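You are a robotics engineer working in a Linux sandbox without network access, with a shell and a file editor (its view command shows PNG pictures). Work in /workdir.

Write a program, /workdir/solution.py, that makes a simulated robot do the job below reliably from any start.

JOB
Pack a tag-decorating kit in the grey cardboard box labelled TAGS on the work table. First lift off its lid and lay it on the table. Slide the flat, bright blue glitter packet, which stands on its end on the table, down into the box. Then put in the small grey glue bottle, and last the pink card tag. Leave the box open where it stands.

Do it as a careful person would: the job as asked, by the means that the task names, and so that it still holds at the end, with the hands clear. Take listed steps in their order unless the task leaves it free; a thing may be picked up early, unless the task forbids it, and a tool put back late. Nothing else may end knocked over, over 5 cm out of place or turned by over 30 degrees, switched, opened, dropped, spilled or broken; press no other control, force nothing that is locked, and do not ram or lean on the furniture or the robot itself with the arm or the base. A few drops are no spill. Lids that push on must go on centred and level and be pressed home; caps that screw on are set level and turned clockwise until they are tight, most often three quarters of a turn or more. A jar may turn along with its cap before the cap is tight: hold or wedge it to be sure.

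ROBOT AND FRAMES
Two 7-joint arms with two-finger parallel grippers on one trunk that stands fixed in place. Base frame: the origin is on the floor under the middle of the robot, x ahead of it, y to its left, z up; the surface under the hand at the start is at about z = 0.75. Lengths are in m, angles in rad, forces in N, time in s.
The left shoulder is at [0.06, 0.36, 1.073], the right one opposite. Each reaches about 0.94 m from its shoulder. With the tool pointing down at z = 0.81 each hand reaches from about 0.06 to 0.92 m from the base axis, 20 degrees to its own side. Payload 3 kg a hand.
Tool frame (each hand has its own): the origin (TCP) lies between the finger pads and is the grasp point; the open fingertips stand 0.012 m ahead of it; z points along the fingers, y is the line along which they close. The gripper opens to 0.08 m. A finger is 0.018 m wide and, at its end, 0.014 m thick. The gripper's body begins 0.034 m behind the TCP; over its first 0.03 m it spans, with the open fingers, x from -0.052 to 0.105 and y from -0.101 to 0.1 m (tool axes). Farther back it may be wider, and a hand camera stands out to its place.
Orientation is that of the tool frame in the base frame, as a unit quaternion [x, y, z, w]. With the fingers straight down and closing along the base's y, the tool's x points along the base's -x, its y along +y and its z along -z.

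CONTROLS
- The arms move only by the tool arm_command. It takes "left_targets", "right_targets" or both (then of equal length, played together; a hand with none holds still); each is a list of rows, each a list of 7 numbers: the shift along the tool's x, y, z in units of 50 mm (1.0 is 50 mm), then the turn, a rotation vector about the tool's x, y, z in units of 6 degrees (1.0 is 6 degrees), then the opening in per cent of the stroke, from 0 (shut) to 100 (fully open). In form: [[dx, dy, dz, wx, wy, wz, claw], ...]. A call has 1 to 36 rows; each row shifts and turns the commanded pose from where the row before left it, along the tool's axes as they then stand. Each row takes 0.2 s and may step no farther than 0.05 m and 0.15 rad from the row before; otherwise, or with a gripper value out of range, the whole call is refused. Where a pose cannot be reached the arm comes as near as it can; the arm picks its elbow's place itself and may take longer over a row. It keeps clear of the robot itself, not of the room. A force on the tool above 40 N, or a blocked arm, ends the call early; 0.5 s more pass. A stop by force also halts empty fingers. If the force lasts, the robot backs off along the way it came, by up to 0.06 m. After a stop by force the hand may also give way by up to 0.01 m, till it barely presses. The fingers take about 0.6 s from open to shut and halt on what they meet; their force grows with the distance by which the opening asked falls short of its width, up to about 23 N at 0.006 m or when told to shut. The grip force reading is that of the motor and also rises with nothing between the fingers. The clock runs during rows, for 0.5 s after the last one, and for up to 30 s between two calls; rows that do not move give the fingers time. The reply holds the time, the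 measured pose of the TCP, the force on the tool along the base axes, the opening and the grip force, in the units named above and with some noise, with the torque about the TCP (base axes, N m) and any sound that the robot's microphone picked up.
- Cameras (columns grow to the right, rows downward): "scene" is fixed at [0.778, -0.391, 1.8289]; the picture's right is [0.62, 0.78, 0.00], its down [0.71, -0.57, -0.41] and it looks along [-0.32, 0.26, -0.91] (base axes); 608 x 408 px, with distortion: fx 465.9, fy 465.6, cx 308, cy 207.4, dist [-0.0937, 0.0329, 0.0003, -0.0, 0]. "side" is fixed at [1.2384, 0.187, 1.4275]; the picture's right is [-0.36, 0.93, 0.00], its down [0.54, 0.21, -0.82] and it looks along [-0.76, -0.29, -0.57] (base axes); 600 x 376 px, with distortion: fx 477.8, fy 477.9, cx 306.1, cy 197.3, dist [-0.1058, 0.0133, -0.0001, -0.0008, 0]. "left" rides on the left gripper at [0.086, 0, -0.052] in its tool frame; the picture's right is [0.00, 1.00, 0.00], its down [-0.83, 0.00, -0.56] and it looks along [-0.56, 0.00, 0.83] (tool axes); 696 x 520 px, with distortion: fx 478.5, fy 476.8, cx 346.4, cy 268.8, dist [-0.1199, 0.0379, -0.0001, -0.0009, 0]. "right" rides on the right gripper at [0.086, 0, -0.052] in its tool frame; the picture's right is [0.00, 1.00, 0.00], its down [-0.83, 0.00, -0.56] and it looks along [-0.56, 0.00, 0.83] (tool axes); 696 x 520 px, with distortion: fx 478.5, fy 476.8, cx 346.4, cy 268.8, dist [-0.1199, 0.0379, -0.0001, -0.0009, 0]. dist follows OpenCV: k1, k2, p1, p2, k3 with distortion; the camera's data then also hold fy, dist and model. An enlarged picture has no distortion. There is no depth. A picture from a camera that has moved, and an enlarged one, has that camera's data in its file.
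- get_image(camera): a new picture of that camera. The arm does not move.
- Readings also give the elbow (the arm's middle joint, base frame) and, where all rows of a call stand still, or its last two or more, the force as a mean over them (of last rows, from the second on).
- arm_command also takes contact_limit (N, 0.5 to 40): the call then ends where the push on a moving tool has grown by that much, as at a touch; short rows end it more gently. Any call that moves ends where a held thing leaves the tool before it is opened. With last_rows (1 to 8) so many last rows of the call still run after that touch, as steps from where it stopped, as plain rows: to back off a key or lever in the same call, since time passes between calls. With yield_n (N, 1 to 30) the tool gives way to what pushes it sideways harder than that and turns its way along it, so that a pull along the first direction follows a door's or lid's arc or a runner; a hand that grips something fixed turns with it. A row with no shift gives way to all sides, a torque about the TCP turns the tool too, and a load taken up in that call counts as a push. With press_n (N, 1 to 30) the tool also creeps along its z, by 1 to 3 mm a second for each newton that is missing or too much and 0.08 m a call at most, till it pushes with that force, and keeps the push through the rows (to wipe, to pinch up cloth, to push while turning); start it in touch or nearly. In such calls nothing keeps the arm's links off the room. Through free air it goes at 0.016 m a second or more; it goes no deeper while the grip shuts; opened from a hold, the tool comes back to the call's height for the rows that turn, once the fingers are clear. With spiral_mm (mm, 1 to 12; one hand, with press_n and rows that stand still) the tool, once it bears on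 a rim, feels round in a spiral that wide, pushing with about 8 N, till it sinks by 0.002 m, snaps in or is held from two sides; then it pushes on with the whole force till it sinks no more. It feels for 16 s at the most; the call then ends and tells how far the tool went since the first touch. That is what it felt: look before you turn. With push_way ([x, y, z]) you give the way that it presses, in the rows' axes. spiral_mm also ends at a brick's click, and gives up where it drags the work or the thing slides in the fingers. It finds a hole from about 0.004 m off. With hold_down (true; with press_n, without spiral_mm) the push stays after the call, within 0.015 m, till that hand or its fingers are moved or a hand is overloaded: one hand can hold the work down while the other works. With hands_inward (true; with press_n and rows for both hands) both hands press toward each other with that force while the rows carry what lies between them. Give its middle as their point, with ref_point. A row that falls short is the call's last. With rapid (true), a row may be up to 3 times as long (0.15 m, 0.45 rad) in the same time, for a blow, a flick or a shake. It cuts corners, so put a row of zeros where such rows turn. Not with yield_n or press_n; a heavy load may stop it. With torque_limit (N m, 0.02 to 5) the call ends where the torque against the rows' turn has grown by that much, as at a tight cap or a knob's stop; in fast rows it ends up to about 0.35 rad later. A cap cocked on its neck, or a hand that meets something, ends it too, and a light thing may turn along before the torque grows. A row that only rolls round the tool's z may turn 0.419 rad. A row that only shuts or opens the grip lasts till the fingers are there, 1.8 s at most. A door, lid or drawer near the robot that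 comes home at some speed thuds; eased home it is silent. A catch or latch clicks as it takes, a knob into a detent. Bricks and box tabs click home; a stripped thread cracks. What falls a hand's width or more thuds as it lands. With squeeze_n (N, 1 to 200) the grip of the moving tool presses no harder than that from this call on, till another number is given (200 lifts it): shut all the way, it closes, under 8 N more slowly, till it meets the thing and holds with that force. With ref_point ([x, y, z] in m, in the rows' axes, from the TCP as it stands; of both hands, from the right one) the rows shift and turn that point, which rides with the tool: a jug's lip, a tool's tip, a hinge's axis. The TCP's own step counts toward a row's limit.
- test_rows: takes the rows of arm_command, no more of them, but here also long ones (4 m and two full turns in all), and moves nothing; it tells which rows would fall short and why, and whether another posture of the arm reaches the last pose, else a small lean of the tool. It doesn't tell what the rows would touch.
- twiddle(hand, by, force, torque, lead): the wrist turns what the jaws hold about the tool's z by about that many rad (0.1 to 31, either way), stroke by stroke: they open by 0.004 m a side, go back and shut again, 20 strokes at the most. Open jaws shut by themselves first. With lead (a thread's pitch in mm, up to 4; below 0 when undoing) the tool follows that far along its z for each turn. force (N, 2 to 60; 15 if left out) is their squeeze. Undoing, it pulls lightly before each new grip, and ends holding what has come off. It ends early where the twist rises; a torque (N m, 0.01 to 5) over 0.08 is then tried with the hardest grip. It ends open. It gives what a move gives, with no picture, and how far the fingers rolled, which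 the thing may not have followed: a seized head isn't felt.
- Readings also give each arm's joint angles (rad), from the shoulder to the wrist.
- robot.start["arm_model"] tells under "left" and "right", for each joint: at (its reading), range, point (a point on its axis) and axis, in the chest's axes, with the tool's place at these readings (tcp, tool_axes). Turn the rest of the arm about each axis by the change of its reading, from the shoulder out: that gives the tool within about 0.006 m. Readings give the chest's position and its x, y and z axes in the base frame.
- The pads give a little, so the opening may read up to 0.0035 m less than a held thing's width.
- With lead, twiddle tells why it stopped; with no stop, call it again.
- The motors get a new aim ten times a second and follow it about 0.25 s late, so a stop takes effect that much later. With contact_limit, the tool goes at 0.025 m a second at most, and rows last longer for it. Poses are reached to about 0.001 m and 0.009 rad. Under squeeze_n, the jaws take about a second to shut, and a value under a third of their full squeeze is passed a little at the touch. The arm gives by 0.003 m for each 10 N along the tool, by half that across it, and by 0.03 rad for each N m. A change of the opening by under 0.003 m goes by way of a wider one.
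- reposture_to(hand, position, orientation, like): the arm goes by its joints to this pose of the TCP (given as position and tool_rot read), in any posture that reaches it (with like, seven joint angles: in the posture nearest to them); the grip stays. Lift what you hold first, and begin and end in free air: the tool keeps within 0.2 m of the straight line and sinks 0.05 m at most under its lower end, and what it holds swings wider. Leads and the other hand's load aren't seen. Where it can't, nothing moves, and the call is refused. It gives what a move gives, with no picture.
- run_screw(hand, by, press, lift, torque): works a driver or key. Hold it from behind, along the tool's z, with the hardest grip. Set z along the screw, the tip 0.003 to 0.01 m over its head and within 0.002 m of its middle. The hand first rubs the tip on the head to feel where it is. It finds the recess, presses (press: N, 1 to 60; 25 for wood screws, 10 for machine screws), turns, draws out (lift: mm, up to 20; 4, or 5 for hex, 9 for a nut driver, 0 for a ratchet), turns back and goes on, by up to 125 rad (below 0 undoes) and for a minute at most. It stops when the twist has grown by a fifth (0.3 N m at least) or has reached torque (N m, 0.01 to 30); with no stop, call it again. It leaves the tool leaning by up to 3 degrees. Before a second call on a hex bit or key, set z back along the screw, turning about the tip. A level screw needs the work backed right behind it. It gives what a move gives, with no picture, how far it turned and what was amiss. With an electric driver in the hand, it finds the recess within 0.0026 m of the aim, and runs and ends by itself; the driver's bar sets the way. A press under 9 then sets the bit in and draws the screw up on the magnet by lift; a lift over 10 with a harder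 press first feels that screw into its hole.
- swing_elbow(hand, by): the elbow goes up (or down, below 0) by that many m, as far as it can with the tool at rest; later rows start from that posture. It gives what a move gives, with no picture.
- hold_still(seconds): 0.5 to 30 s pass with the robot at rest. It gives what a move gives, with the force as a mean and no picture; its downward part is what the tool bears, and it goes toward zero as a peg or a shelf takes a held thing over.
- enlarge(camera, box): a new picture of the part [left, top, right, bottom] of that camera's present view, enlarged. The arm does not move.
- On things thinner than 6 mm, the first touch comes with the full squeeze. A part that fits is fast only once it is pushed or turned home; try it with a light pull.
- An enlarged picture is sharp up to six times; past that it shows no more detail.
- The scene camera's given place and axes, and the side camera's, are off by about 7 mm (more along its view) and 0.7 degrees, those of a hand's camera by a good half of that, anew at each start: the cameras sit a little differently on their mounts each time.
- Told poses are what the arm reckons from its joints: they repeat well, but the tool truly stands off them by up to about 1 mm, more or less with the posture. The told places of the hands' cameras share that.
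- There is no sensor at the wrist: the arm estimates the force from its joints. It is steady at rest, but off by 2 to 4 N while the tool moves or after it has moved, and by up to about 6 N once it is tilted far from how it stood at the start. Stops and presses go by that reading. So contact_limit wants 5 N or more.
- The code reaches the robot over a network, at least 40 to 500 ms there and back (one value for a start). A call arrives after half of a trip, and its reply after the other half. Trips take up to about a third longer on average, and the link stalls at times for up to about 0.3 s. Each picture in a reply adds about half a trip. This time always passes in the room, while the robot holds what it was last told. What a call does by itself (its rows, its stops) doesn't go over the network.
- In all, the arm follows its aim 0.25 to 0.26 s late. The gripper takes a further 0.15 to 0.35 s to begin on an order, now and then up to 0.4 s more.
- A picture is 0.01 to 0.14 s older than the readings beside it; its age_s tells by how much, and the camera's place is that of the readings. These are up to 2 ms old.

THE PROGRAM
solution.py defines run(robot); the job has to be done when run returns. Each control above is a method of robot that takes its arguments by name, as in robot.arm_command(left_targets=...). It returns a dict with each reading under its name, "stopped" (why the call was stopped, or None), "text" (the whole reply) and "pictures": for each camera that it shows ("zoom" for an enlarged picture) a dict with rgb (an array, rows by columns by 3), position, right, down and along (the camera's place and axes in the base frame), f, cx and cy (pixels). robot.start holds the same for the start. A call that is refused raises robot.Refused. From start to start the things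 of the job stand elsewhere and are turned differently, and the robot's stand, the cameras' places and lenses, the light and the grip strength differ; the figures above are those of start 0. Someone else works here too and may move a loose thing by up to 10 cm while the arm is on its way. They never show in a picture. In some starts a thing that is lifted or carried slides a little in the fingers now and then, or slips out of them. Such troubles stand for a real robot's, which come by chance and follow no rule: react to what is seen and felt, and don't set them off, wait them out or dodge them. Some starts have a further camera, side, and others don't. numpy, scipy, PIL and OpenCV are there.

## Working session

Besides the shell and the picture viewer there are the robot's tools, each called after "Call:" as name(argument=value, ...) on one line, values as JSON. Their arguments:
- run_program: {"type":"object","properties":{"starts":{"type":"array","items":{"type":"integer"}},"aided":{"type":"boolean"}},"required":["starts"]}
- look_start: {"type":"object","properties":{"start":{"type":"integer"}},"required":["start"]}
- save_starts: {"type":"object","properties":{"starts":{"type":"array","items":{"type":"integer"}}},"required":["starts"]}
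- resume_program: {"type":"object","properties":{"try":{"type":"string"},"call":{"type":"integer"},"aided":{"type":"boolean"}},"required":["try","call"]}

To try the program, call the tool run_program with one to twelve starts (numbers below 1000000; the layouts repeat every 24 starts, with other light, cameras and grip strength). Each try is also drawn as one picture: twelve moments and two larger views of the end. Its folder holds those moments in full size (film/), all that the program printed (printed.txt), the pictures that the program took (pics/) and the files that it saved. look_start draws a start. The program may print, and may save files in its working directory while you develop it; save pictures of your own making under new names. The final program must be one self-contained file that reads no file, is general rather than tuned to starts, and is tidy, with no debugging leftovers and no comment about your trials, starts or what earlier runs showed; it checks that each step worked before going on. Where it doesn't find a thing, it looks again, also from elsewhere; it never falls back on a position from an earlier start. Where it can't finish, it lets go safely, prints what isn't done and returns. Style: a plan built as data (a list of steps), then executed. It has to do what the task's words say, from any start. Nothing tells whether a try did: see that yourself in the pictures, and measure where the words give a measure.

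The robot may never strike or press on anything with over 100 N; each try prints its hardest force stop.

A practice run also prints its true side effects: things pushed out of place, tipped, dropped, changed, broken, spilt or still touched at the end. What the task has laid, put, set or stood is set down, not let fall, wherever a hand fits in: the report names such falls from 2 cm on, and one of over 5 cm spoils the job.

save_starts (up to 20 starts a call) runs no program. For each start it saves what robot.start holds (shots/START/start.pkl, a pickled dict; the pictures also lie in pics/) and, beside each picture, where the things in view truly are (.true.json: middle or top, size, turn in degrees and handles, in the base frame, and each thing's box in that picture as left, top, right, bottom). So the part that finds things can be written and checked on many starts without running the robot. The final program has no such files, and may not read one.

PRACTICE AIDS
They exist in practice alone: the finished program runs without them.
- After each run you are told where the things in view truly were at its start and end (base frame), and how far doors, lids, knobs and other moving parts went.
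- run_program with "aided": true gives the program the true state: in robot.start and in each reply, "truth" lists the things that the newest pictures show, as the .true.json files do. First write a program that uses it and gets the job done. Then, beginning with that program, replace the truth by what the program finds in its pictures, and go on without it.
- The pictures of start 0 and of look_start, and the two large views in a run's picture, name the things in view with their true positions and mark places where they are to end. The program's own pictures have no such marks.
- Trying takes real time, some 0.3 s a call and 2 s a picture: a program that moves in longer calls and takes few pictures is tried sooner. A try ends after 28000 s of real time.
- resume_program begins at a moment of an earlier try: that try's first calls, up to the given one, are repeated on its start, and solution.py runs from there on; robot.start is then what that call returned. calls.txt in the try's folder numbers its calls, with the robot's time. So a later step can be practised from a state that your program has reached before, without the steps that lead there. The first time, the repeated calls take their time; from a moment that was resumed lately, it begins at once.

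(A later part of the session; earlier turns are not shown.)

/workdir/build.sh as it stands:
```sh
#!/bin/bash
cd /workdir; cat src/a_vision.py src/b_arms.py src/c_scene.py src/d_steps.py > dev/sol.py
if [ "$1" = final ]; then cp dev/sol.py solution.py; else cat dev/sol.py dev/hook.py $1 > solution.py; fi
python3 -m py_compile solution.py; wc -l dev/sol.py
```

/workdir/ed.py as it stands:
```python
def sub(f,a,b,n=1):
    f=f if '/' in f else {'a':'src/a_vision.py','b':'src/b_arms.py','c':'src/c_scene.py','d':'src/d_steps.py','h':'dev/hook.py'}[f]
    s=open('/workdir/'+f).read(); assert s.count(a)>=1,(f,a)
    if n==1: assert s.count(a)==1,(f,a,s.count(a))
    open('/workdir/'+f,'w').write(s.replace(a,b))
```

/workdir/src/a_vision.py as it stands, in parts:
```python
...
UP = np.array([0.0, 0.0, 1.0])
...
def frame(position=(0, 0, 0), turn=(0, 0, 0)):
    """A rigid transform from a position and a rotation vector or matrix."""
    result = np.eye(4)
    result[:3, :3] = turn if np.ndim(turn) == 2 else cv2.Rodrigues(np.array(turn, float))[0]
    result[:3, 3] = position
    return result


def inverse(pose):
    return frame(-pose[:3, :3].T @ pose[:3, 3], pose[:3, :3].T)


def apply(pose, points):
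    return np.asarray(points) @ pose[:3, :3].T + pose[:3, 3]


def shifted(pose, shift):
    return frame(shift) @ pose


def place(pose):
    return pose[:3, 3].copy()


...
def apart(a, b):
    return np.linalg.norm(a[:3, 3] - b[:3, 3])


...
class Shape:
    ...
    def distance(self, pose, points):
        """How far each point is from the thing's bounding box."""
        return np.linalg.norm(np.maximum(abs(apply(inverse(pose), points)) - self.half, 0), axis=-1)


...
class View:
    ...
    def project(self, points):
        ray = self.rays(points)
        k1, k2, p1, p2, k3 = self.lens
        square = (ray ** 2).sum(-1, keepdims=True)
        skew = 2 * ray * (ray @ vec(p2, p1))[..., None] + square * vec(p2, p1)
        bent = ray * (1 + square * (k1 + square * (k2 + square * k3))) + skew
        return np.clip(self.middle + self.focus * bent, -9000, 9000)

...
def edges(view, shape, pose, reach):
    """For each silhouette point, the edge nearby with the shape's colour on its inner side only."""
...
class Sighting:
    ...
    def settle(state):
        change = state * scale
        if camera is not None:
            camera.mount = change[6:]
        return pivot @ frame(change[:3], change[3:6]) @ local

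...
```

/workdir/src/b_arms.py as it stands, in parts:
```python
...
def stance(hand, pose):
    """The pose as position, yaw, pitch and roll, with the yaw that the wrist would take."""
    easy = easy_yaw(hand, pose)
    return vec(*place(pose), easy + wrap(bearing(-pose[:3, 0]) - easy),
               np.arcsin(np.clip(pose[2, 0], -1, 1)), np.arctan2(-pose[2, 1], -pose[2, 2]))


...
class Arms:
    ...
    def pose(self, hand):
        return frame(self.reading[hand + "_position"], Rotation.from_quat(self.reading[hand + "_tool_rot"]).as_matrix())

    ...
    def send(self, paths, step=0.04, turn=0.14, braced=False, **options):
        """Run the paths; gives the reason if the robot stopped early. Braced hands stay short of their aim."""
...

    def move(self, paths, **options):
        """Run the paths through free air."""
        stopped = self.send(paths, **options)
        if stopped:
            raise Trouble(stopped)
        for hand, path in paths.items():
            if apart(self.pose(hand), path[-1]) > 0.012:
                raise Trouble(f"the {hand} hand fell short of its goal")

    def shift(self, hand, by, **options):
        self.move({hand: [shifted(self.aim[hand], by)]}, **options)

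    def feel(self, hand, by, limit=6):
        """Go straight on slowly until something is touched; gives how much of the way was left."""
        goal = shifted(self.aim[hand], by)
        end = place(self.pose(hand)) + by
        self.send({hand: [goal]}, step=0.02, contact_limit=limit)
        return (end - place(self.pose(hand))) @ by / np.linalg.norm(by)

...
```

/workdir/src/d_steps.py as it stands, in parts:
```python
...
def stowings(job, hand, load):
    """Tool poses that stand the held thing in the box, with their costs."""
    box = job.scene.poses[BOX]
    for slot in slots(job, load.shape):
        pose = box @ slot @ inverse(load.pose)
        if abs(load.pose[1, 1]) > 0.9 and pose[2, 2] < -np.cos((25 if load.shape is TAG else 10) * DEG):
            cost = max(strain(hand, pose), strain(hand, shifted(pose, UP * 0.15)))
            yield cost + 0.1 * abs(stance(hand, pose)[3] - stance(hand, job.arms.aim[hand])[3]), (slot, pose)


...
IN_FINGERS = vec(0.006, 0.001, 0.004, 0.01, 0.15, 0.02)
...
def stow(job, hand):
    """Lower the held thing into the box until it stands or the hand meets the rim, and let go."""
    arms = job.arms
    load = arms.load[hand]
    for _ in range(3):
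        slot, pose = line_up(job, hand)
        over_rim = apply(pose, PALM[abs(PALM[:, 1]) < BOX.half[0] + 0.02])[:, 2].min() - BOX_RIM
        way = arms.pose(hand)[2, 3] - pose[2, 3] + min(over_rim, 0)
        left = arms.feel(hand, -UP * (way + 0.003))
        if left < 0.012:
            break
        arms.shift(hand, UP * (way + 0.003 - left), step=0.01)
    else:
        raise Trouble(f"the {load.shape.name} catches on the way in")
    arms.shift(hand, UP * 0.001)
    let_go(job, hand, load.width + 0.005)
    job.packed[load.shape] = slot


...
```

View /workdir/pics/a.png

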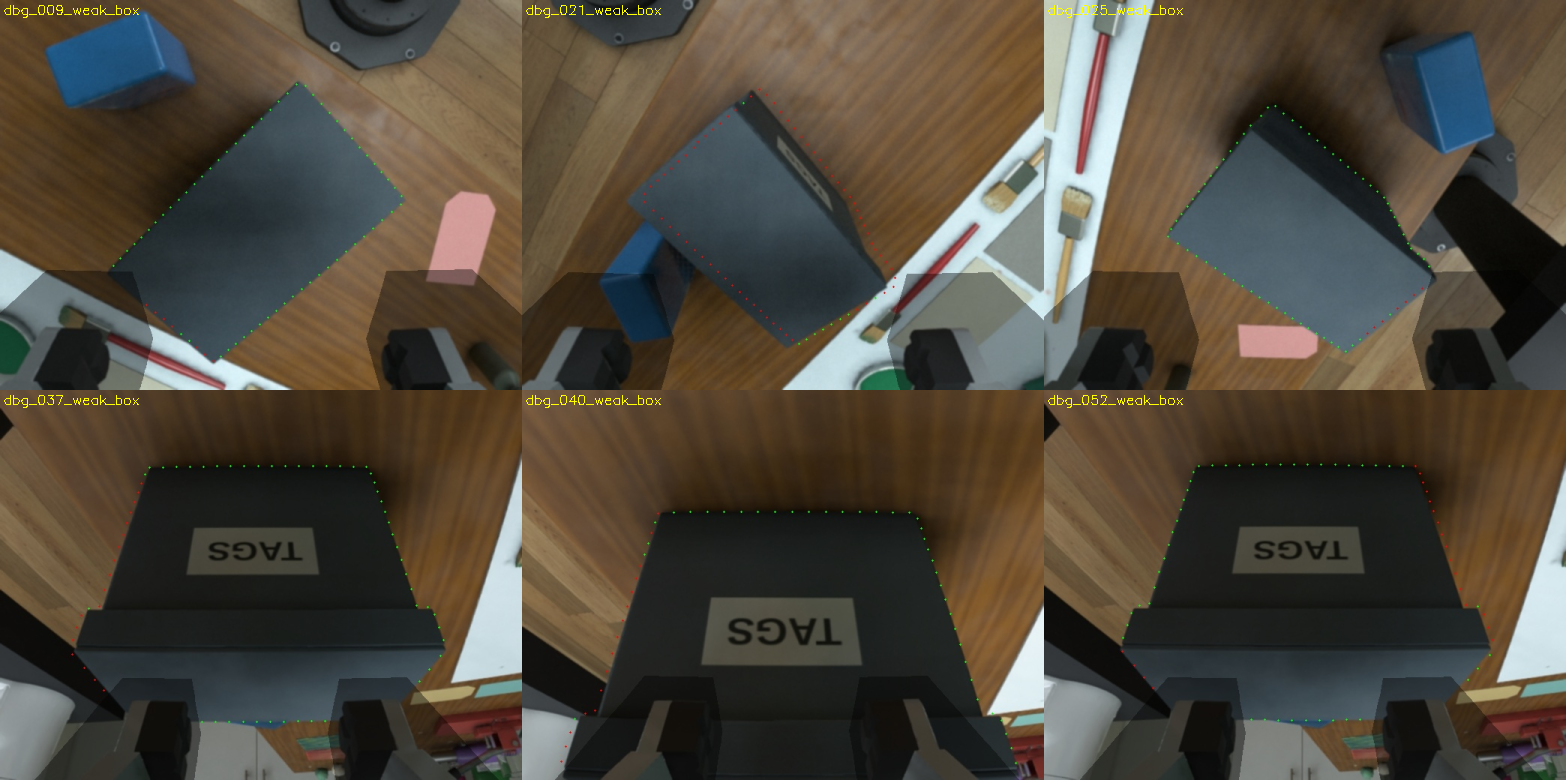

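```bash
cd /workdir && python3 - <<'E'
from ed import sub
sub('b','''            self.aim[hand] = path[-1] if braced and not self.reading["stopped"] else self.pose(hand)''',
'''            lost = self.reading["stopped"] or "press_n" in options or apart(self.pose(hand), path[-1]) > 0.012
            self.aim[hand] = between(path[-1], self.pose(hand), 1 if lost else 0 if braced else 0.25)''')
sub('b','''                self.move({hand: [goal]}, step=0.01, turn=0.06)''','''                self.move({hand: [goal @ inverse(self.pose(hand)) @ self.aim[hand]]}, step=0.01, turn=0.06)''')
sub('a','''def about(point, turn):''','''def between(a, b, share):
    step = inverse(a) @ b
    return a @ frame(share * place(step), share * Rotation.from_matrix(step[:3, :3]).as_rotvec())


def about(point, turn):''')
sub('a','''    def hues(self):''','''    def doubt(self, shape, pose):
        """By how many pixels the thing's outline may be off, given how well the camera's place is known."""
        error = 0.0005 if self.camera.mount.any() else 0.001
        return max(1, error * self.focus[0] / max(shape.distance(pose, place(self.eye)), 0.06))

    def hues(self):''')
sub('a','''        return [((view.project(apply(pose, points)) - pixels) * normals).sum(1)
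                for view, (points, pixels, normals, _, _) in zip(views, marks)]''','''        return [((view.project(apply(pose, points)) - pixels) * normals).sum(1) / doubt
                for view, doubt, (points, pixels, normals, _, _) in zip(views, doubts, marks)]''')
sub('a','''        marks = [edges(view, shape, settle(state), reach) for view in views]''','''        doubts = [view.doubt(shape, settle(state)) for view in views]
        marks = [edges(view, shape, settle(state), reach * doubt) for view, doubt in zip(views, doubts)]''')
sub('a','''    steps = np.arange(-reach - 5, reach + 5.1, 0.5)''','''    steps = np.arange(-round(reach) - 5, round(reach) + 5.1, 0.5)''')
sub('d',''', IN_FINGERS, grip, reaches=(24, 16, 8, 5, 3, 3))''',''', IN_FINGERS, grip)''')
sub('h','''edges(v, sh, pose, 3)''','''edges(v, sh, pose, 3 * v.doubt(sh, pose))''')
E
sed -n 1,40p dev/t6.py; ls dev
```

```text
from tv import *
rows=[]
for st in (25,26,28,29,30,33):
    D,cams,tr=load(st)
    for h,sh in (('right',SHUT_BOX),('left',TAG)):
        vs=[d['v'] for d in D if d['hand']==h and d['tag']=='cal']
        fit(vs,sh,search(vs[1],sh)[0].pose,camera=cams[h],reaches=(20,12,8,5,3,3))
    e=tr['work table']['top'][0]-0.42
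    xs=np.arange(e-0.08,e+0.12,0.001); ys=np.arange(-0.4,0.5,0.002)
    X=np.stack(np.broadcast_arrays(xs[None],ys[:,None],TABLE),-1); row=[]
    for i in (0,3,4,5,6,10,11):
        v=D[i]['v']; px=v.project(X); ok=(sample(v.open,px)>0.99)&(sample(v.colour('wood'),px)>0.5)
        r,b,l=[sample(h,px) for h in v.hues()]; w=off_wood(r,b)
        im=np.full((150,200,3),255,np.uint8); im[:,80]=200; im[75]=200
        for f,c,k,o in ((w,(0,0,255),600,0),(l,(0,0,0),80,4.4),(b,(255,0,0),200,-0.35)):
            m=np.array([np.median(f[ok[:,j],j]) if ok[:,j].sum()>15 else np.nan for j in range(len(xs))])
            for j in range(1,len(xs)):
                if np.isfinite(m[j]+m[j-1]): cv2.line(im,(j-1,int(75-(m[j-1]-o)*k)),(j,int(75-(m[j]-o)*k)),c,1)
        cv2.putText(im,f'{st} v{i} cx{v.eye[0,3]-e:+.2f}',(2,12),0,0.4,(0,120,0)); im[:,0]=0; im[0]=0; row.append(im)
    rows.append(np.hstack(row))
cv2.imwrite('/workdir/pics/a.png',cv2.resize(np.vstack(rows),None,fx=1.2,fy=1.2))
col.py
e2.py
e3.py
e4.py
e5.py
e6.py
h1.py
hook.py
kin.py
rect.py
shape1.py
sol.py
t1.py
t2.py
t3.py
t4.py
t5.py
t6.py
t7.py
table0.pkl
table1.pkl
table10.pkl
table11.pkl
table2.pkl
table3.pkl
table4.pkl
table5.pkl
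table6.pkl
table7.pkl
table8.pkl
table9.pkl
tv.py
view1.py
x_lib.py
```

```bash
cd /workdir && ./build.sh
```

```text
1539 dev/sol.py
```

Call:
run_program(starts=[38,40], aided=true)

```text
start 38: the program ran to its end; ended at 386 s after 150 calls; force stops 0; side effects: none; picture: runs/015_start38/film.png
truly, at the start (base frame, m): grey tag box lid middle [0.545, -0.052, 0.882], turned 166.0 degrees; work table top [0.83, -0.05, 0.75], turned -90.0 degrees; blue glitter pack middle [0.505, -0.185, 0.806], turned 139.0 degrees; small glue bottle middle [0.571, 0.271, 0.792], turned -43.0 degrees; pink card tag middle [0.477, 0.159, 0.75], turned 115.0 degrees; grey tag box middle [0.545, -0.052, 0.82], turned 166.0 degrees; wooden paste brush middle [0.75, 0.16, 0.758], turned -88.0 degrees
truly, at the end (base frame, m): grey tag box lid middle [0.51, -0.359, 0.761], turned -120.0 degrees; work table top [0.83, -0.05, 0.75], turned -90.0 degrees; blue glitter pack middle [0.528, -0.046, 0.81], turned 76.0 degrees; grey box top [0.547, -0.052, 0.754], turned 166.0 degrees; small glue bottle middle [0.583, -0.043, 0.796], turned -158.0 degrees; pink card tag middle [0.576, -0.082, 0.802], turned -14.0 degrees; blue glued book block middle [0.553, 0.61, 0.786], turned 3.0 degrees; rust glued book block middle [0.55, 0.61, 0.762], turned 0.0 degrees; teal painted board middle [0.55, -0.71, 0.751], turned -86.0 degrees; punch lever middle [0.786, -0.65, 0.844], turned to -0.0 degrees (shut 0.0, open 13.0); rubber stamp middle [0.705, 0.545, 0.789], turned -90.0 degrees
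truly, parts that move: punch lever turns from 0 (shut) to 13 (open) degrees: -0 at the start, -0 to -0 on the way, -0 at the end; left table drawer slides from 0 (shut) to 320 (open) mm: 0 at the start, 0 to 0 on the way, 0 at the end; punch pin slides from 0 (shut) to 9 (open) mm: 0 at the start, 0 to 0 on the way, 0 at the end
5 done;  calls 150 sim 385.4 real 350

start 40: the program ran to its end; ended at 377 s after 168 calls; force stops 0; side effects: none; picture: runs/015_start40/film.png
truly, at the start (base frame, m): grey tag box lid middle [0.533, -0.196, 0.882], turned 47.0 degrees; work table top [0.83, 0.0, 0.75], turned -90.0 degrees; blue glitter pack middle [0.476, -0.373, 0.806], turned 90.0 degrees; small glue bottle middle [0.652, 0.157, 0.792], turned 147.0 degrees; pink card tag middle [0.659, 0.347, 0.75], turned -17.0 degrees; grey tag box middle [0.533, -0.196, 0.82], turned 47.0 degrees
truly, at the end (base frame, m): grey tag box lid middle [0.509, 0.359, 0.761], turned 60.0 degrees; work table top [0.83, 0.0, 0.75], turned -90.0 degrees; blue glitter pack middle [0.547, -0.181, 0.81], turned 137.0 degrees; small glue bottle middle [0.499, -0.209, 0.796], turned 110.0 degrees; pink card tag middle [0.507, -0.221, 0.804], turned -133.0 degrees; blue glued book block middle [0.553, 0.66, 0.786], turned 3.0 degrees; rust glued book block middle [0.55, 0.66, 0.762], turned 0.0 degrees; teal painted board middle [0.55, -0.66, 0.751], turned -86.0 degrees; punch lever middle [0.786, -0.6, 0.844], turned to -0.0 degrees (shut 0.0, open 13.0); rubber stamp middle [0.705, 0.595, 0.789], turned -90.0 degrees
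truly, parts that move: punch lever turns from 0 (shut) to 13 (open) degrees: -0 at the start, -0 to -0 on the way, -0 at the end; wide green page turns from 156 (shut) to 15 (open) degrees: 15 at the start, 15 to 15 on the way, 15 at the end; magenta doily page turns from 155 (shut) to 13 (open) degrees: 13.3 at the start, 13.3 to 13.3 on the way, 13.3 at the end; pink and orange flap turns from 0 (shut) to 180 (open) degrees: 0 at the start, 0 to 0 on the way, 0 at the end; rust orange flap turns from 0 (shut) to 180 (open) degrees: 0 at the start, 0 to 0 on the way, 0 at the end; red orange flap turns from 0 (shut) to 180 (open) degrees: 0 at the start, 0 to 0 on the way, 0 at the end; dark page turns from 164 (shut) to 23 (open) degrees: 163.5 at the start, 163.5 to 163.5 on the way, 163.5 at the end; green fold-out flap turns from 0 (shut) to 180 (open) degrees: 0 at the start, 0 to 0 on the way, 0 at the end
5 done;  calls 168 sim 376.9 real 352
```

View /workdir/runs/015_start38/film.png

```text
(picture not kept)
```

```bash
cd /workdir/runs/015_start38 && cut -c1-190 log.txt | sed -n '30,400p' | sed 's/  */ /g'
```

```text
[ 72.1 c30] > straddle_lid
[ 77.3 c31] l [ 499.8 599.7 1170.1] [ 0.1 -0. -0.2] err [-0.2 -0.3 0.1] 0.3 F [ 0.4 0.4 -1.9] op 0.08 
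[ 77.3 c32] > lid_place
[ 77.3 c33] < lid_place [ 510. -360. 761. 150. 45.5 18. 18. ] cpu 1.3
[ 83.5 c34] l [ 573.8 61.5 1031.4] [-103.5 -17.8 -0.1] err [ 0.1 -0.6 0.8] 0.3 F [-0.3 -0.3 -2.8] op 0.0441 
[ 83.5 c34] r [ 517.9 -166.6 1030.8] [ 76.3 -17.9 -0.1] err [-0.3 0.2 0.2] 0.2 F [-0.7 -0.7 -0.2] op 0.0441 
[ 85.2 c35] l [564.9 22.8 940.5] [-103.4 -17.9 -0.1] err [ 0.6 -0.5 -0.1] 0.2 F [-0.1 0.8 -3.8] op 0.0441 
[ 85.2 c35] r [ 527.6 -127.8 940.4] [ 76.3 -17.9 -0.1] err [-0. 0.1 -0.2] 0.2 F [-0.9 1. -0.3] op 0.0441 
[ 85.2 c37] follow shut box True m0.79 s0.78 [546.5 -52.5 820. ] x166.5 up1 moved 0.6 TRUE [545. -52. 882.] 166.0 tilt 0
[ 90.0 c38] l [565.3 23.2 890.8] [-103.4 -17.9 -0.2] err [0.7 0. 0.2] 0.2 F [ 0.3 0.3 -0.2] op 0.0441 {'contact_limit': 12} 
[ 90.0 c38] r [ 528.3 -128.4 890.2] [ 76.8 -17.8 -0.1] err [-0.1 -0.3 -0.4] 0.4 F [-0.2 0. 0.1] op 0.0441 {'contact_limit': 12} 
[ 90.0 c40] follow shut box True m0.74 s0.50 [545. -53. 820.] x166.3 up1 moved 1.6 TRUE [545. -52. 882.] 166.0 tilt 0
[ 90.0 c40] < straddle_lid (array([545. , -53. , 882. , 76. , 45.5, 18. , 18. ]), array([ 510. , -360. , 761. , 150. , 45.5, 18. , 18. ])) cpu 3.4
[ 90.0 c40] > clamp_lid
[ 93.3 c41] l [561. 10.7 891.2] [-103.8 -18.1 0.3] err [ 0.4 -0.2 0.6] 0.3 F [-0.2 0.1 -2.3] op 0.0441 
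[ 93.3 c41] r [ 529.5 -116.8 891.1] [ 76.2 -17.8 -0.2] err [0. 0.1 0.5] 0.2 F [ 0.4 -1.1 -0.5] op 0.0441 
[ 94.7 c42] l [559.4 7.1 890.7] [-103.7 -18.1 0.3] err [-0.2 0.1 0.1] 0.3 F [-0.6 1.1 -3. ] op 0.0441 
[ 94.7 c42] r [ 530.4 -113.2 891. ] [ 76.2 -17.8 -0.2] err [-0. -0.2 0.4] 0.2 F [-0.1 -0.4 -0.3] op 0.0441 
[ 97.0 c43] l [559.4 3.6 891.2] [-103.6 -17.6 -0.1] err [1.4 3.4 0.6] 0.4 F [ 1.8 8.5 -3.7] op 0.0441 
[ 97.0 c43] r [ 531.5 -108.4 889.9] [ 76.3 -18. 0.2] err [-0.6 -2.2 -0.7] 0.2 F [-1.6 -8.4 0.3] op 0.0441 
[ 97.0 c43] < clamp_lid 0.003 cpu 0.0
[ 99.4 c44] l [559.7 3.5 921. ] [-103.6 -17.6 -0.1] err [1.7 3.3 0.4] 0.4 F [ 2.4 6.7 -3.6] op 0.0441 
[ 99.4 c44] r [ 531.8 -108.5 919.5] [ 76.3 -18. 0.2] err [-0.3 -2.3 -1.1] 0.2 F [-1.2 -8.1 -1.4] op 0.0441 
[ 108.5 c46] l [ 459.3 -330.9 978.5] [-30. -17.9 -0. ] err [-3.3 1.7 -0.1] 0.1 F [-6.5 6.3 -1.8] op 0.0441 
[ 108.5 c46] r [ 558.9 -389.5 978.4] [150.1 -17.7 0.3] err [ 1.5 -2.1 -0.2] 0.4 F [ 7.6 -6.6 -0.7] op 0.0441 
[ 108.5 c48] follow box False m1.00 s0.07 [545. -53. 820.] x166.3 up1 moved 0.0 TRUE [545. -52. 820.] 166.0 tilt 0
[ 108.5 c48] follow glitter packet True m0.93 s0.57 [ 505.7 -184.8 805.5] x138.6 up1 moved 0.9 TRUE [ 505. -185. 806.] 139.0 tilt 0
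[ 112.7 c49] l [ 460.2 -331.2 788.4] [-30.1 -17.8 0.1] err [-2.4 1.4 -1.2] 0.3 F [-7.2 5.5 1. ] op 0.0441 
[ 112.7 c49] r [ 559.9 -388.9 790.5] [150. -17.7 0.4] err [ 2.5 -1.5 0.9] 0.5 F [ 6.5 -6.6 0.6] op 0.0441 
[ 114.9 c50] l [ 459.8 -331.5 769. ] [-30. -17.8 0. ] err [-2.8 1.1 -0.6] 0.2 F [-10.2 5.3 0.8] op 0.0441 
[ 114.9 c50] r [ 559.8 -389.1 770.4] [150. -17.6 0.3] err [ 2.4 -1.7 0.8] 0.5 F [ 7.8 -5.8 0.7] op 0.0441 
[ 116.8 c51] l [ 450.5 -325.3 771.8] [-30.2 -18.2 0.1] err [ 0.9 -0.2 0.2] 0.3 F [ 0.7 -0.6 -2.3] op 0.0441 
[ 116.8 c51] r [ 569.5 -394. 770.6] [150. -18. 0.2] err [-0.9 0.9 -1. ] 0.2 F [-1. 1.4 0.1] op 0.0441 
[ 120.0 c52] l [ 408.5 -300.7 1049.9] [-30.2 -18.3 0.1] err [0.5 0.4 0.3] 0.3 F [ 0. -0.6 -2.6] op 0.0441 
[ 120.0 c52] r [ 610.5 -417.7 1049.5] [150. -18. 0.2] err [-1.5 1.2 -0.1] 0.2 F [-0.8 0.1 -0.3] op 0.0441 
[ 126.4 c53] l [ 501.1 599.9 1170.7] [-0.1 -0. 0.1] err [ 1.1 -0.1 0.7] 0.2 F [-0.3 -0.6 -1.1] op 0.08 
[ 133.2 c54] r [ 504.4 -360.1 954.8] [-0.3 19.8 0.2] err [-0.8 -0.1 0.1] 0.3 F [-0.1 0.7 -0.6] op 0.08 
[ 133.2 c55] follow lid True m0.99 s1.00 [ 510.3 -359.2 761. ] x-119.9 up1 moved 0.9 TRUE [ 510. -359. 761.] -120.0 tilt 0
[ 133.2 c55] > fetch
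[ 136.9 c56] r [ 498.9 -600. 1169.6] [0.2 0.1 0.1] err [-1.1 0. -0.4] 0.3 F [-1.2 0. -0.5] op 0.08 
[ 143.4 c58] l [ 505.6 -184.4 920.1] [-41.5 0.3 -0. ] err [-0.1 0.4 0.1] 0.3 F [ 2.1 -0.7 0.2] op 0.0698 
[ 145.2 c59] l [ 505.9 -184.6 902.4] [-41.5 0.3 -0. ] err [0.2 0.2 0.4] 0.3 F [ 0.6 -1.6 0.3] op 0.0698 {'contact_limit': 12} 
[ 145.2 c60] follow glitter packet True m1.00 s1.00 [ 505.7 -185.5 805.5] x139.8 up1 moved 0.6 TRUE [ 505. -185. 806.] 139.0 tilt 0
[ 146.8 c61] l [ 505.6 -185.6 901.5] [-40.2 -0.2 -0.1] err [ 0.1 0.1 -0.2] 0.2 F [-1.2 -0.7 -1.1] op 0.0698 
[ 149.5 c62] l [ 505. -185.7 859.7] [-40.2 -0.3 -0.1] err [-0.6 -0.1 0. ] 0.2 F [-0.5 0.4 -0.7] op 0.0698 {'contact_limit': 8} 
[ 151.9 c63] l [ 505. -185.7 859.8] [-40.2 -0.3 0. ] err [-0.4 -0. 0.1] 0.1 F [-0.4 -0.3 -0.2] op 0.0398 
[ 153.7 c64] l [ 505. -185.8 889.5] [-40.2 -0.3 -0.1] err [-0.3 -0.1 -0.2] 0.1 F [ 1.3 -1. -2.4] op 0.0398 
[ 153.7 c64] < fetch left cpu 0.3
[ 153.7 c64] > stow
[ 158.3 c65] l [ 524.6 -48. 1015.1] [-103.4 -0.1 -0.1] err [-0. 0. 0.1] 0.3 F [ 0.9 1.7 -2.8] op 0.0398 
[ 158.3 c66] load glitter packet True m0.77 s0.54 in hand [-0.3 -0.2 55.6] lean [-0.2 0.2] world [524.3 -48.4 959.5] TRUE [524. -48. 961.] 76.0 tilt 0
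[ 158.3 c66] follow box True m1.00 s0.79 [545.5 -52.2 820. ] x166.4 up1 moved 0.9 TRUE [545. -52. 820.] 166.0 tilt 0
[ 160.7 c67] l [ 524.9 -46.5 1015.8] [-104. -0.1 -0.1] err [-0.3 0.2 -0.2] 0.3 F [-0.4 0.5 -2.9] op 0.0398 
[ 161.9 c68] l [ 525.2 -46.7 1016.5] [-103.4 -0.1 -0.1] err [-0.3 0.2 0.2] 0.2 F [-1.4 1.2 -4.1] op 0.0398 
[ 169.1 c69] l [525.7 -46.8 863.6] [-103.4 -0.2 -0. ] err [0.3 0.1 1.6] 0.2 F [-0.8 0.1 -0.4] op 0.0398 {'contact_limit': 6} stopped in row 9 (left hand): the force on the tool change
[ 170.3 c70] l [525.5 -46.9 864.6] [-103.4 -0.1 -0.1] err [-0.2 -0.1 0. ] 0.1 F [ 1.1 -0.1 -2.8] op 0.0398 
[ 171.9 c71] l [525.6 -46.9 864.6] [-103.4 -0.1 -0.1] err [-0. -0.1 0. ] 0.1 F [ 0.9 0.9 -1.8] op 0.0445 
[ 174.6 c72] l [525.6 -46.3 935.1] [-103.4 -0.1 -0.1] err [-0. 0.4 0.5] 0.1 F [-0.4 0.8 -2.3] op 0.0445 
[ 174.6 c72] < stow cpu 0.7
[ 179.8 c73] l [ 499.7 599.4 1170.8] [-0.3 0. -0.1] err [-0.3 -0.6 0.8] 0.4 F [ 1.4 -0.1 -0.9] op 0.0796 
[ 184.2 c74] r [ 559. -23.6 1017.4] [33.8 34.2 0.1] err [-1.1 0.1 -1.7] 0.2 F [-0.7 0.3 0. ] op 0.08 
[ 184.2 c75] follow box True m1.00 s1.00 [546.2 -52.5 820. ] x166.4 up1 moved 0.8 TRUE [545. -52. 820.] 166.0 tilt 0
[ 184.2 c75] inside glitter packet True 11779 TRUE [526. -46. 810.] 76.0 tilt 0 TRUE [545. -52. 820.] 166.0 tilt 0
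[ 184.2 c75] > fetch
[ 189.4 c76] r [ 499.8 -599.9 1169.2] [ 0. -0.2 0.2] err [-0.2 0.1 -0.8] 0.3 F [-0.8 -0.8 -0.7] op 0.08 
[ 193.9 c78] l [571. 271. 919.8] [ 6.8 -0.1 0. ] err [-0.2 -0.1 -0.2] 0.1 F [ 0.7 -0.1 1.4] op 0.0456 
[ 196.6 c79] l [571.1 271.5 879.4] [ 6.8 -0.1 -0.1] err [-0.1 0.4 0.4] 0.2 F [ 0.6 0.7 -2.6] op 0.0456 {'contact_limit': 12} 
[ 196.6 c80] follow glue bottle True m1.00 s1.00 [571.2 270.7 792.5] x-3.8 up1 moved 0.4 TRUE [571. 271. 792.] -43.0 tilt 0
[ 198.5 c81] l [571.3 270.3 879. ] [11.3 0.3 -0. ] err [ 0. -0.1 0.3] 0.3 F [ 0.2 -1.9 -1.6] op 0.0456 
[ 201.2 c82] l [571.3 270. 836.9] [11.3 0.3 -0. ] err [ 0. -0.4 0.1] 0.2 F [ 1. 1.2 -1.1] op 0.0456 {'contact_limit': 8} 
[ 202.8 c83] l [571.2 269.9 836.9] [11.3 0.3 -0. ] err [-0.1 -0.4 0.1] 0.2 F [ 0.9 0.7 -1.2] op 0.0144 
[ 204.6 c84] l [571.1 270.1 867. ] [11.3 0.3 -0. ] err [-0.2 -0.1 0.2] 0.1 F [ 1.1 -1.2 -4.4] op 0.0144 
[ 204.6 c84] < fetch left cpu 0.4
[ 204.6 c84] > stow
[ 211.4 c85] l [582.4 -42.8 991.2] [-103.4 -0. 0.2] err [-0.1 -0. -0.8] 0.3 F [ 1.6 -2.1 -1. ] op 0.0144 
[ 211.4 c86] load glue bottle True m0.99 s0.64 in hand [ 0.1 0.5 44.4] lean [ 0.4 -0.3] world [582.8 -42.8 946.8] TRUE [582. -43. 947.] -158.0 tilt 0
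[ 211.4 c86] follow box True m0.98 s0.87 [545.2 -52.4 820. ] x166.5 up1 moved 1.0 TRUE [545. -52. 820.] 166.0 tilt 0
[ 214.2 c87] l [572.3 -78.2 991.6] [-103.8 0.3 0.2] err [-0.4 -0.2 -0.3] 0.3 F [ 0.2 0.3 -1.2] op 0.0144 
[ 214.2 c88] load glue bottle True m0.92 s0.66 in hand [ 0.5 0.6 44.5] lean [ 0.7 -0.3] world [572.9 -77.6 947.1] TRUE [572. -78. 947.] -158.0 tilt 0
[ 214.2 c88] follow box True m0.93 s0.91 [545.1 -52.2 820. ] x166.5 up1 moved 0.3 TRUE [545. -52. 820.] 166.0 tilt 0
[ 216.9 c89] l [580.8 -43.7 991.9] [-103.4 0.8 0.3] err [ 0. -0.4 -0.1] 0.1 F [-0.1 -1.4 -1.8] op 0.0144 
[ 216.9 c90] load glue bottle True m0.96 s0.67 in hand [ 0.4 0.6 44.7] lean [ 0.5 -0.4] world [581.5 -42.8 947.2] TRUE [581. -43. 948.] -158.0 tilt 1
[ 216.9 c90] follow box True m0.96 s0.87 [545.3 -52.2 820. ] x166.4 up1 moved 0.2 TRUE [545. -52. 820.] 166.0 tilt 0
[ 224.1 c91] l [581. -43.4 856.5] [-103.4 0.7 0. ] err [0.2 0. 2.5] 0.3 F [-0.2 1.9 -0.6] op 0.0144 {'contact_limit': 6} 
[ 225.3 c92] l [581.1 -43.4 856.6] [-103.4 0.7 0.2] err [0.3 0. 1. ] 0.1 F [1. 1.1 1.3] op 0.014 
[ 226.9 c93] l [581.1 -43.5 856.3] [-103.4 0.6 -0.2] err [ 0.2 -0.1 0.4] 0.4 F [-0.1 1.6 7.3] op 0.0211 
[ 229.5 c94] l [581.2 -43.7 925.1] [-103.4 0.7 0.2] err [ 0.3 0.6 -0.9] 0.1 F [ 1.8 0.1 -2.5] op 0.0211 
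[ 229.5 c94] < stow cpu 0.4
[ 234.7 c95] l [ 502. 600. 1170.3] [ 0. 0.3 -0.2] err [2. 0. 0.3] 0.4 F [ 0.9 0.5 -0.8] op 0.08 
[ 239.2 c96] r [ 613.3 -38.3 1018.5] [30.3 34.1 0.2] err [-0.5 0.5 -0.6] 0.3 F [-0.5 1.1 -0.1] op 0.08 
[ 239.2 c97] follow box True m0.91 s1.00 [546.9 -52.9 820. ] x166.4 up1 moved 1.8 TRUE [546. -53. 820.] 166.0 tilt 0
[ 239.2 c97] inside glue bottle True 1196 TRUE [582. -43. 796.] -158.0 tilt 0 TRUE [546. -53. 820.] 166.0 tilt 0
[ 244.1 c98] r [ 499.6 -599.8 1168.9] [-0.1 0.2 0. ] err [-0.4 0.2 -1.1] 0.3 F [-0.9 0. -1.7] op 0.08 
[ 248.3 c99] l [473. 160.7 944.3] [-25.7 20. -0.1] err [-0.1 -0.1 0.2] 0.1 F [ 1. 1. -1.4] op 0.08 
[ 248.3 c100] follow card tag True m1.00 s1.00 [477.5 158.6 750.4] x-64.7 up-0 moved 0.2 TRUE [477. 159. 750.] 115.0 tilt 0
[ 248.3 c100] > slide_to_edge
[ 248.3 c100] > pinch_place
[ 253.0 c101] l [ 501.6 600.2 1171.2] [-0.1 0.1 0. ] err [1.6 0.2 1.2] 0.2 F [-0.1 -0.7 -2. ] op 0.08 
[ 253.0 c102] < pinch_place ('right', 0.15) cpu 0.0
[ 253.0 c102] > next_stroke
[ 253.0 c102] < next_stroke right op 0.068 shift [-6. -9. 0.] turn -25 cpu 0.0
[ 259.6 c103] r [476.2 158.4 919. ] [115.5 0.1 0.1] err [-1.3 -0.2 -1. ] 0.2 F [-0.2 0.2 -0.3] op 0.0679 
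[ 265.9 c104] r [476.1 158.8 786.7] [115.5 0.1 0.1] err [-1.4 0.2 -0.3] 0.2 F [-0.5 -0.1 0. ] op 0.0679 {'contact_limit': 12} 
[ 265.9 c105] follow card tag True m0.87 s0.90 [477.9 159. 750.4] x-64.6 up-0 moved 0.5 TRUE [477. 159. 750.] 115.0 tilt 0
[ 267.6 c106] r [477.7 159.2 782.4] [115.5 0.1 0.1] err [-1.2 0.3 0.2] 0.3 F [ 0. 0.3 -0.8] op 0.0679 
[ 269.5 c107] r [478. 159.3 763.5] [115.5 0.1 0.1] err [-0.6 0.3 7.2] 0.2 F [0.3 0.2 1.2] op 0.0679 {'contact_limit': 5} stopped in row 2 (right hand): the force on the tool changed
[ 273.7 c108] r [475. 152. 763.2] [90.2 -0.4 0.1] err [ 2.5 1.8 -0.3] 0.4 F [ 0.2 -0.7 10.5] op 0.0679 {'press_n': 10} 
[ 275.9 c109] r [472.6 150.8 856.6] [89.7 -0.3 -0.3] err [-2.4 -1.2 -6.6] 0.6 F [-0.4 0. -0.7] op 0.0679 
[ 275.9 c110] follow card tag True m0.97 s1.00 [474.9 151.1 750.4] x-89.5 up-0 moved 1.0 TRUE [473. 151. 750.] 90.0 tilt 0
[ 275.9 c110] > next_stroke
[ 275.9 c110] < next_stroke left op 0.016 shift [-50. -0. -0.] turn 0 cpu 0.1
[ 282.8 c111] r [ 497.9 -600.2 1168.1] [0.1 0. 0.3] err [-2.1 -0.2 -1.9] 0.4 F [ 0.5 0.5 -1.4] op 0.0679 
[ 287.9 c112] l [486.9 152. 920.2] [ 0.5 0.2 -0.3] err [0. 0.8 0.2] 0.4 F [ 1.9 -1.1 -1.9] op 0.0156 
[ 294.2 c113] l [486.4 151.2 786.7] [0.5 0.1 0.2] err [-0.5 0. -0.3] 0.3 F [ 2.3 0.3 -2.1] op 0.0156 {'contact_limit': 12} 
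[ 294.2 c114] follow card tag True m1.00 s0.72 [473.6 151. 750.4] x-89.5 up-0 moved 1.3 TRUE [473. 151. 750.] 90.0 tilt 0
[ 295.9 c115] l [486.4 151. 782.8] [ 0.5 -0.3 -0.3] err [ 0.4 -0.1 0.6] 0.3 F [-1.3 0.4 -0.4] op 0.0156 
[ 297.1 c116] l [485.4 151. 781.7] [0.5 0.1 0.2] err [ 0.1 -0.2 0.1] 0.1 F [ 0. 0.5 -1.5] op 0.0156 
[ 299.0 c117] l [485.4 151.1 763.1] [0.5 0.1 0.2] err [ 0.1 -0.1 7.5] 0.1 F [ 1.3 -1.4 0.1] op 0.016 {'contact_limit': 5} stopped in row 2 (left hand): the force on the tool changed by a
[ 303.2 c118] l [438.4 150.2 762.6] [ 0.5 -0.2 0.1] err [ 2.7 -0.9 -0.5] 0.3 F [6.4 0.4 9.9] op 0.0156 {'press_n': 10} 
[ 305.4 c119] l [435.1 151.1 856.9] [ 0.5 0.3 -0.3] err [-3.3 0.9 -5.7] 0.7 F [-0.5 0. -2.2] op 0.0156 
[ 305.4 c120] follow card tag True m1.00 s1.00 [426.5 149.9 750.4] x-89.8 up-0 moved 0.1 TRUE [426. 150. 750.] 90.0 tilt 0
[ 310.6 c121] l [ 500.5 600. 1167.3] [ 0.1 0.2 -0. ] err [ 0.5 0. -2.7] 0.3 F [ 1.7 1.7 -1.7] op 0.0156 
[ 310.6 c122] < slide_to_edge right cpu 0.6
[ 310.6 c122] > pinch
[ 316.7 c123] r [ 473.5 149.6 1024. ] [90.4 0.6 0.1] err [-3. -0.5 -6. ] 0.6 F [-1.3 -1.4 -1.2] op 0.032 
[ 319.9 c124] r [346.8 147.7 803.6] [90.4 0.1 60. ] err [-2.3 -1.9 -4.9] 0.2 F [-0.6 0. -2.2] op 0.032 
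[ 319.9 c125] follow card tag True m1.00 s1.00 [427.6 151.7 750.4] x-89.8 up-0 moved 2.1 TRUE [426. 150. 750.] 90.0 tilt 0
[ 323.8 c126] r [347.9 148.1 744.7] [90.4 0.1 60. ] err [-1.2 -1.5 -3.8] 0.2 F [-0.6 -1.2 -1.3] op 0.032 {'contact_limit': 12} 
[ 325.0 c127] r [348.7 149.9 749.2] [89.9 0. 60. ] err [-1.2 -0.8 -2.2] 0.3 F [-1.7 -0.8 -2.8] op 0.032 
[ 326.2 c128] r [348.9 149.5 748.2] [90.5 0. 60. ] err [-1.1 -0.8 -1.9] 0.2 F [-0.7 -0.8 -2.8] op 0.032 
[ 328.4 c129] r [378.7 148.8 747.6] [90.5 0. 60. ] err [-0.4 -0.9 -0.9] 0.3 F [-2.3 -1.3 -2.8] op 0.032 {'contact_limit': 12} 
[ 331.6 c130] r [378. 149.2 748.4] [90.5 -0. 60.2] err [-1. -0.3 0.1] 0.3 F [-1.9 -2.2 0.1] op 0.0097 {'squeeze_n': 4} 
[ 333.2 c131] r [379. 148.9 756.6] [90. 0.1 60.4] err [-0.6 -0.8 -1.9] 0.5 F [-1.2 -0.5 -0.4] op 0.0055 stopped in row 4 (right hand): the held thing left the tool; the commanded pose 
[ 335.6 c132] r [380.8 149.3 772.5] [90.4 0.2 59.5] err [ 0.5 -0.4 -1. ] 0.6 F [-1. -0.5 -3.3] op 0.0043 
[ 337.8 c133] r [381.6 149.3 797.9] [90.4 0.1 60.3] err [ 0. -0.5 -0.6] 0.4 F [-1.1 -1.3 -1. ] op 0.0 
[ 340.6 c134] r [383.7 149.2 837.4] [90.5 0. 60. ] err [ 0.1 -0.6 -1.1] 0.3 F [-0.7 0.6 -2. ] op 0.0 
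[ 341.8 c135] r [383.8 149.3 837.3] [90.5 0. 60. ] err [ 0.2 -0.3 -0.9] 0.2 F [-1.3 0.4 -2. ] op 0.0 {'squeeze_n': 200} 
[ 345.8 c136] r [ 477.2 149.4 1029. ] [90.4 -0.3 0. ] err [ 0.7 -0.7 -1. ] 0.4 F [ 0.2 -1.1 -0.8] op 0.0 
[ 345.8 c136] < pinch cpu 0.1
[ 345.8 c136] > show_tag
[ 350.5 c137] r [ 547.7 -53.2 1038.4] [-0.1 0.1 0.3] err [ 0.8 -0.3 -1.6] 0.4 F [-0.6 0.7 -1. ] op 0.0 
[ 355.1 c138] l [ 547.3 165.7 1112.4] [-89.7 -35.8 0.2] err [ 0.4 -1.2 -2.5] 0.3 F [-1.5 0.6 -2.1] op 0.0156 
[ 355.1 c139] load card tag True m0.98 s0.88 in hand [-2.2 0.5 52.1] lean [-0.1 -0.1] world [549.8 -53. 986.3] TRUE [549. -53. 986.] 0.0 tilt 90
[ 355.1 c139] < show_tag cpu 0.1
[ 355.1 c139] > stow
[ 360.3 c140] l [ 500. 599.9 1168.4] [-0.1 -0. 0.1] err [ 0. -0.1 -1.6] 0.2 F [-0.8 -0.9 -0.9] op 0.0156 
[ 362.3 c141] r [ 578.5 -66.3 1005.6] [-13.7 0.2 0.3] err [ 0.1 -0.3 -1.5] 0.3 F [-0.6 0. -1.2] op 0.0 
[ 362.3 c142] follow box True m1.00 s0.63 [546.6 -53.2 820. ] x166.5 up1 moved 0.5 TRUE [546. -53. 820.] 166.0 tilt 0
[ 364.1 c143] r [ 578.5 -66.3 1007.3] [-13.6 -0.4 0.1] err [ 0.4 -0.2 -0.9] 0.1 F [ 0.3 0.9 -1.2] op 0.0 
[ 371.2 c144] r [578.9 -66.7 856.7] [-13.7 -0.5 -0.1] err [ 0.7 -0.5 2.8] 0.2 F [ 1. -1. 3.1] op 0.0 {'contact_limit': 6} 
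[ 372.4 c145] r [578.5 -66.8 856.7] [-13.7 -0.5 -0.1] err [ 0.1 -0.5 1.1] 0.2 F [ 0.8 -1.2 2.8] op 0.0 
[ 374.0 c146] r [578.5 -66.4 855.2] [-13.6 -0.5 -0.1] err [ 0.1 0. -0.7] 0.1 F [-0.4 -1.2 4.7] op 0.0059 
[ 376.7 c147] r [577.5 -66.6 924.4] [-13.6 -0.2 0.1] err [-0.4 -0.3 -1.3] 0.2 F [-0.3 -1.5 -2.3] op 0.0059 
[ 376.7 c147] < stow cpu 0.1
[ 380.5 c148] r [ 610.1 -45.7 1020.9] [29.6 29.7 -0.1] err [ 0.6 0. -1. ] 0.2 F [1. 0.6 0.3] op 0.08 
[ 380.5 c149] follow box True m0.95 s1.00 [547.8 -52.6 820. ] x166.4 up1 moved 1.4 TRUE [547. -52. 820.] 166.0 tilt 0
[ 380.5 c149] inside card tag True 5287 TRUE [576. -82. 802.] -14.0 tilt 108 TRUE [547. -52. 820.] 166.0 tilt 0
[ 385.4 c150] r [ 500.3 -600.2 1169.1] [-0.1 0.3 0. ] err [ 0.3 -0.2 -0.9] 0.4 F [-0.9 -0.6 -0.9] op 0.08 
```

```bash
cd /workdir && python3 - <<'E'
from ed import sub
sub('b','''            lost = self.reading["stopped"] or "press_n" in options or apart(self.pose(hand), path[-1]) > 0.012
            self.aim[hand] = between(path[-1], self.pose(hand), 1 if lost else 0 if braced else 0.25)''',
'''            self.aim[hand] = self.reckon_aim(hand, path[-1], braced)''')
sub('b','''    def move(self, paths, **options):''','''    def reckon_aim(self, hand, goal, braced):
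        """The pose that the arm is now commanded to, from which the next rows start."""
        pose = self.pose(hand)
        if self.reading["stopped"] or apart(pose, goal) > 0.012:
            return pose
        if braced:
            return goal
        aim = between(goal, pose, 0.25)
        return frame(place(pose), aim[:3, :3]) if apart(pose, goal) > 0.002 else aim

    def move(self, paths, **options):''')
sub('b','''        self.send({hand: [goal]}, step=0.02, contact_limit=limit)
        return (end - place(self.pose(hand))) @ by / np.linalg.norm(by)''','''        self.send({hand: [goal]}, step=0.02, braced=True, contact_limit=limit)
        return (end - place(self.pose(hand))) @ by / np.linalg.norm(by)

    def ease(self, hand):
        """Take the push off what the hand has come down on."""
        self.move({hand: [shifted(self.aim[hand], UP * (self.pose(hand)[2, 3] + 0.001 - self.aim[hand][2, 3]))]})''')
sub('d','''    arms.shift(hand, UP * 0.001)
    let_go''','''    arms.ease(hand)
    let_go''')
sub('d','''            yield cost + 0.1 * abs(stance(hand, pose)[3] - stance(hand, job.arms.aim[hand])[3]), (slot, pose)''',
'''            change = stance(hand, pose) - stance(hand, job.arms.aim[hand])
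            yield cost + 0.1 * abs(change[3]) + 2 * min(np.hypot(*change[:2]), 0.05), (slot, pose)''')
E
./build.sh
```

```text
1553 dev/sol.py
```

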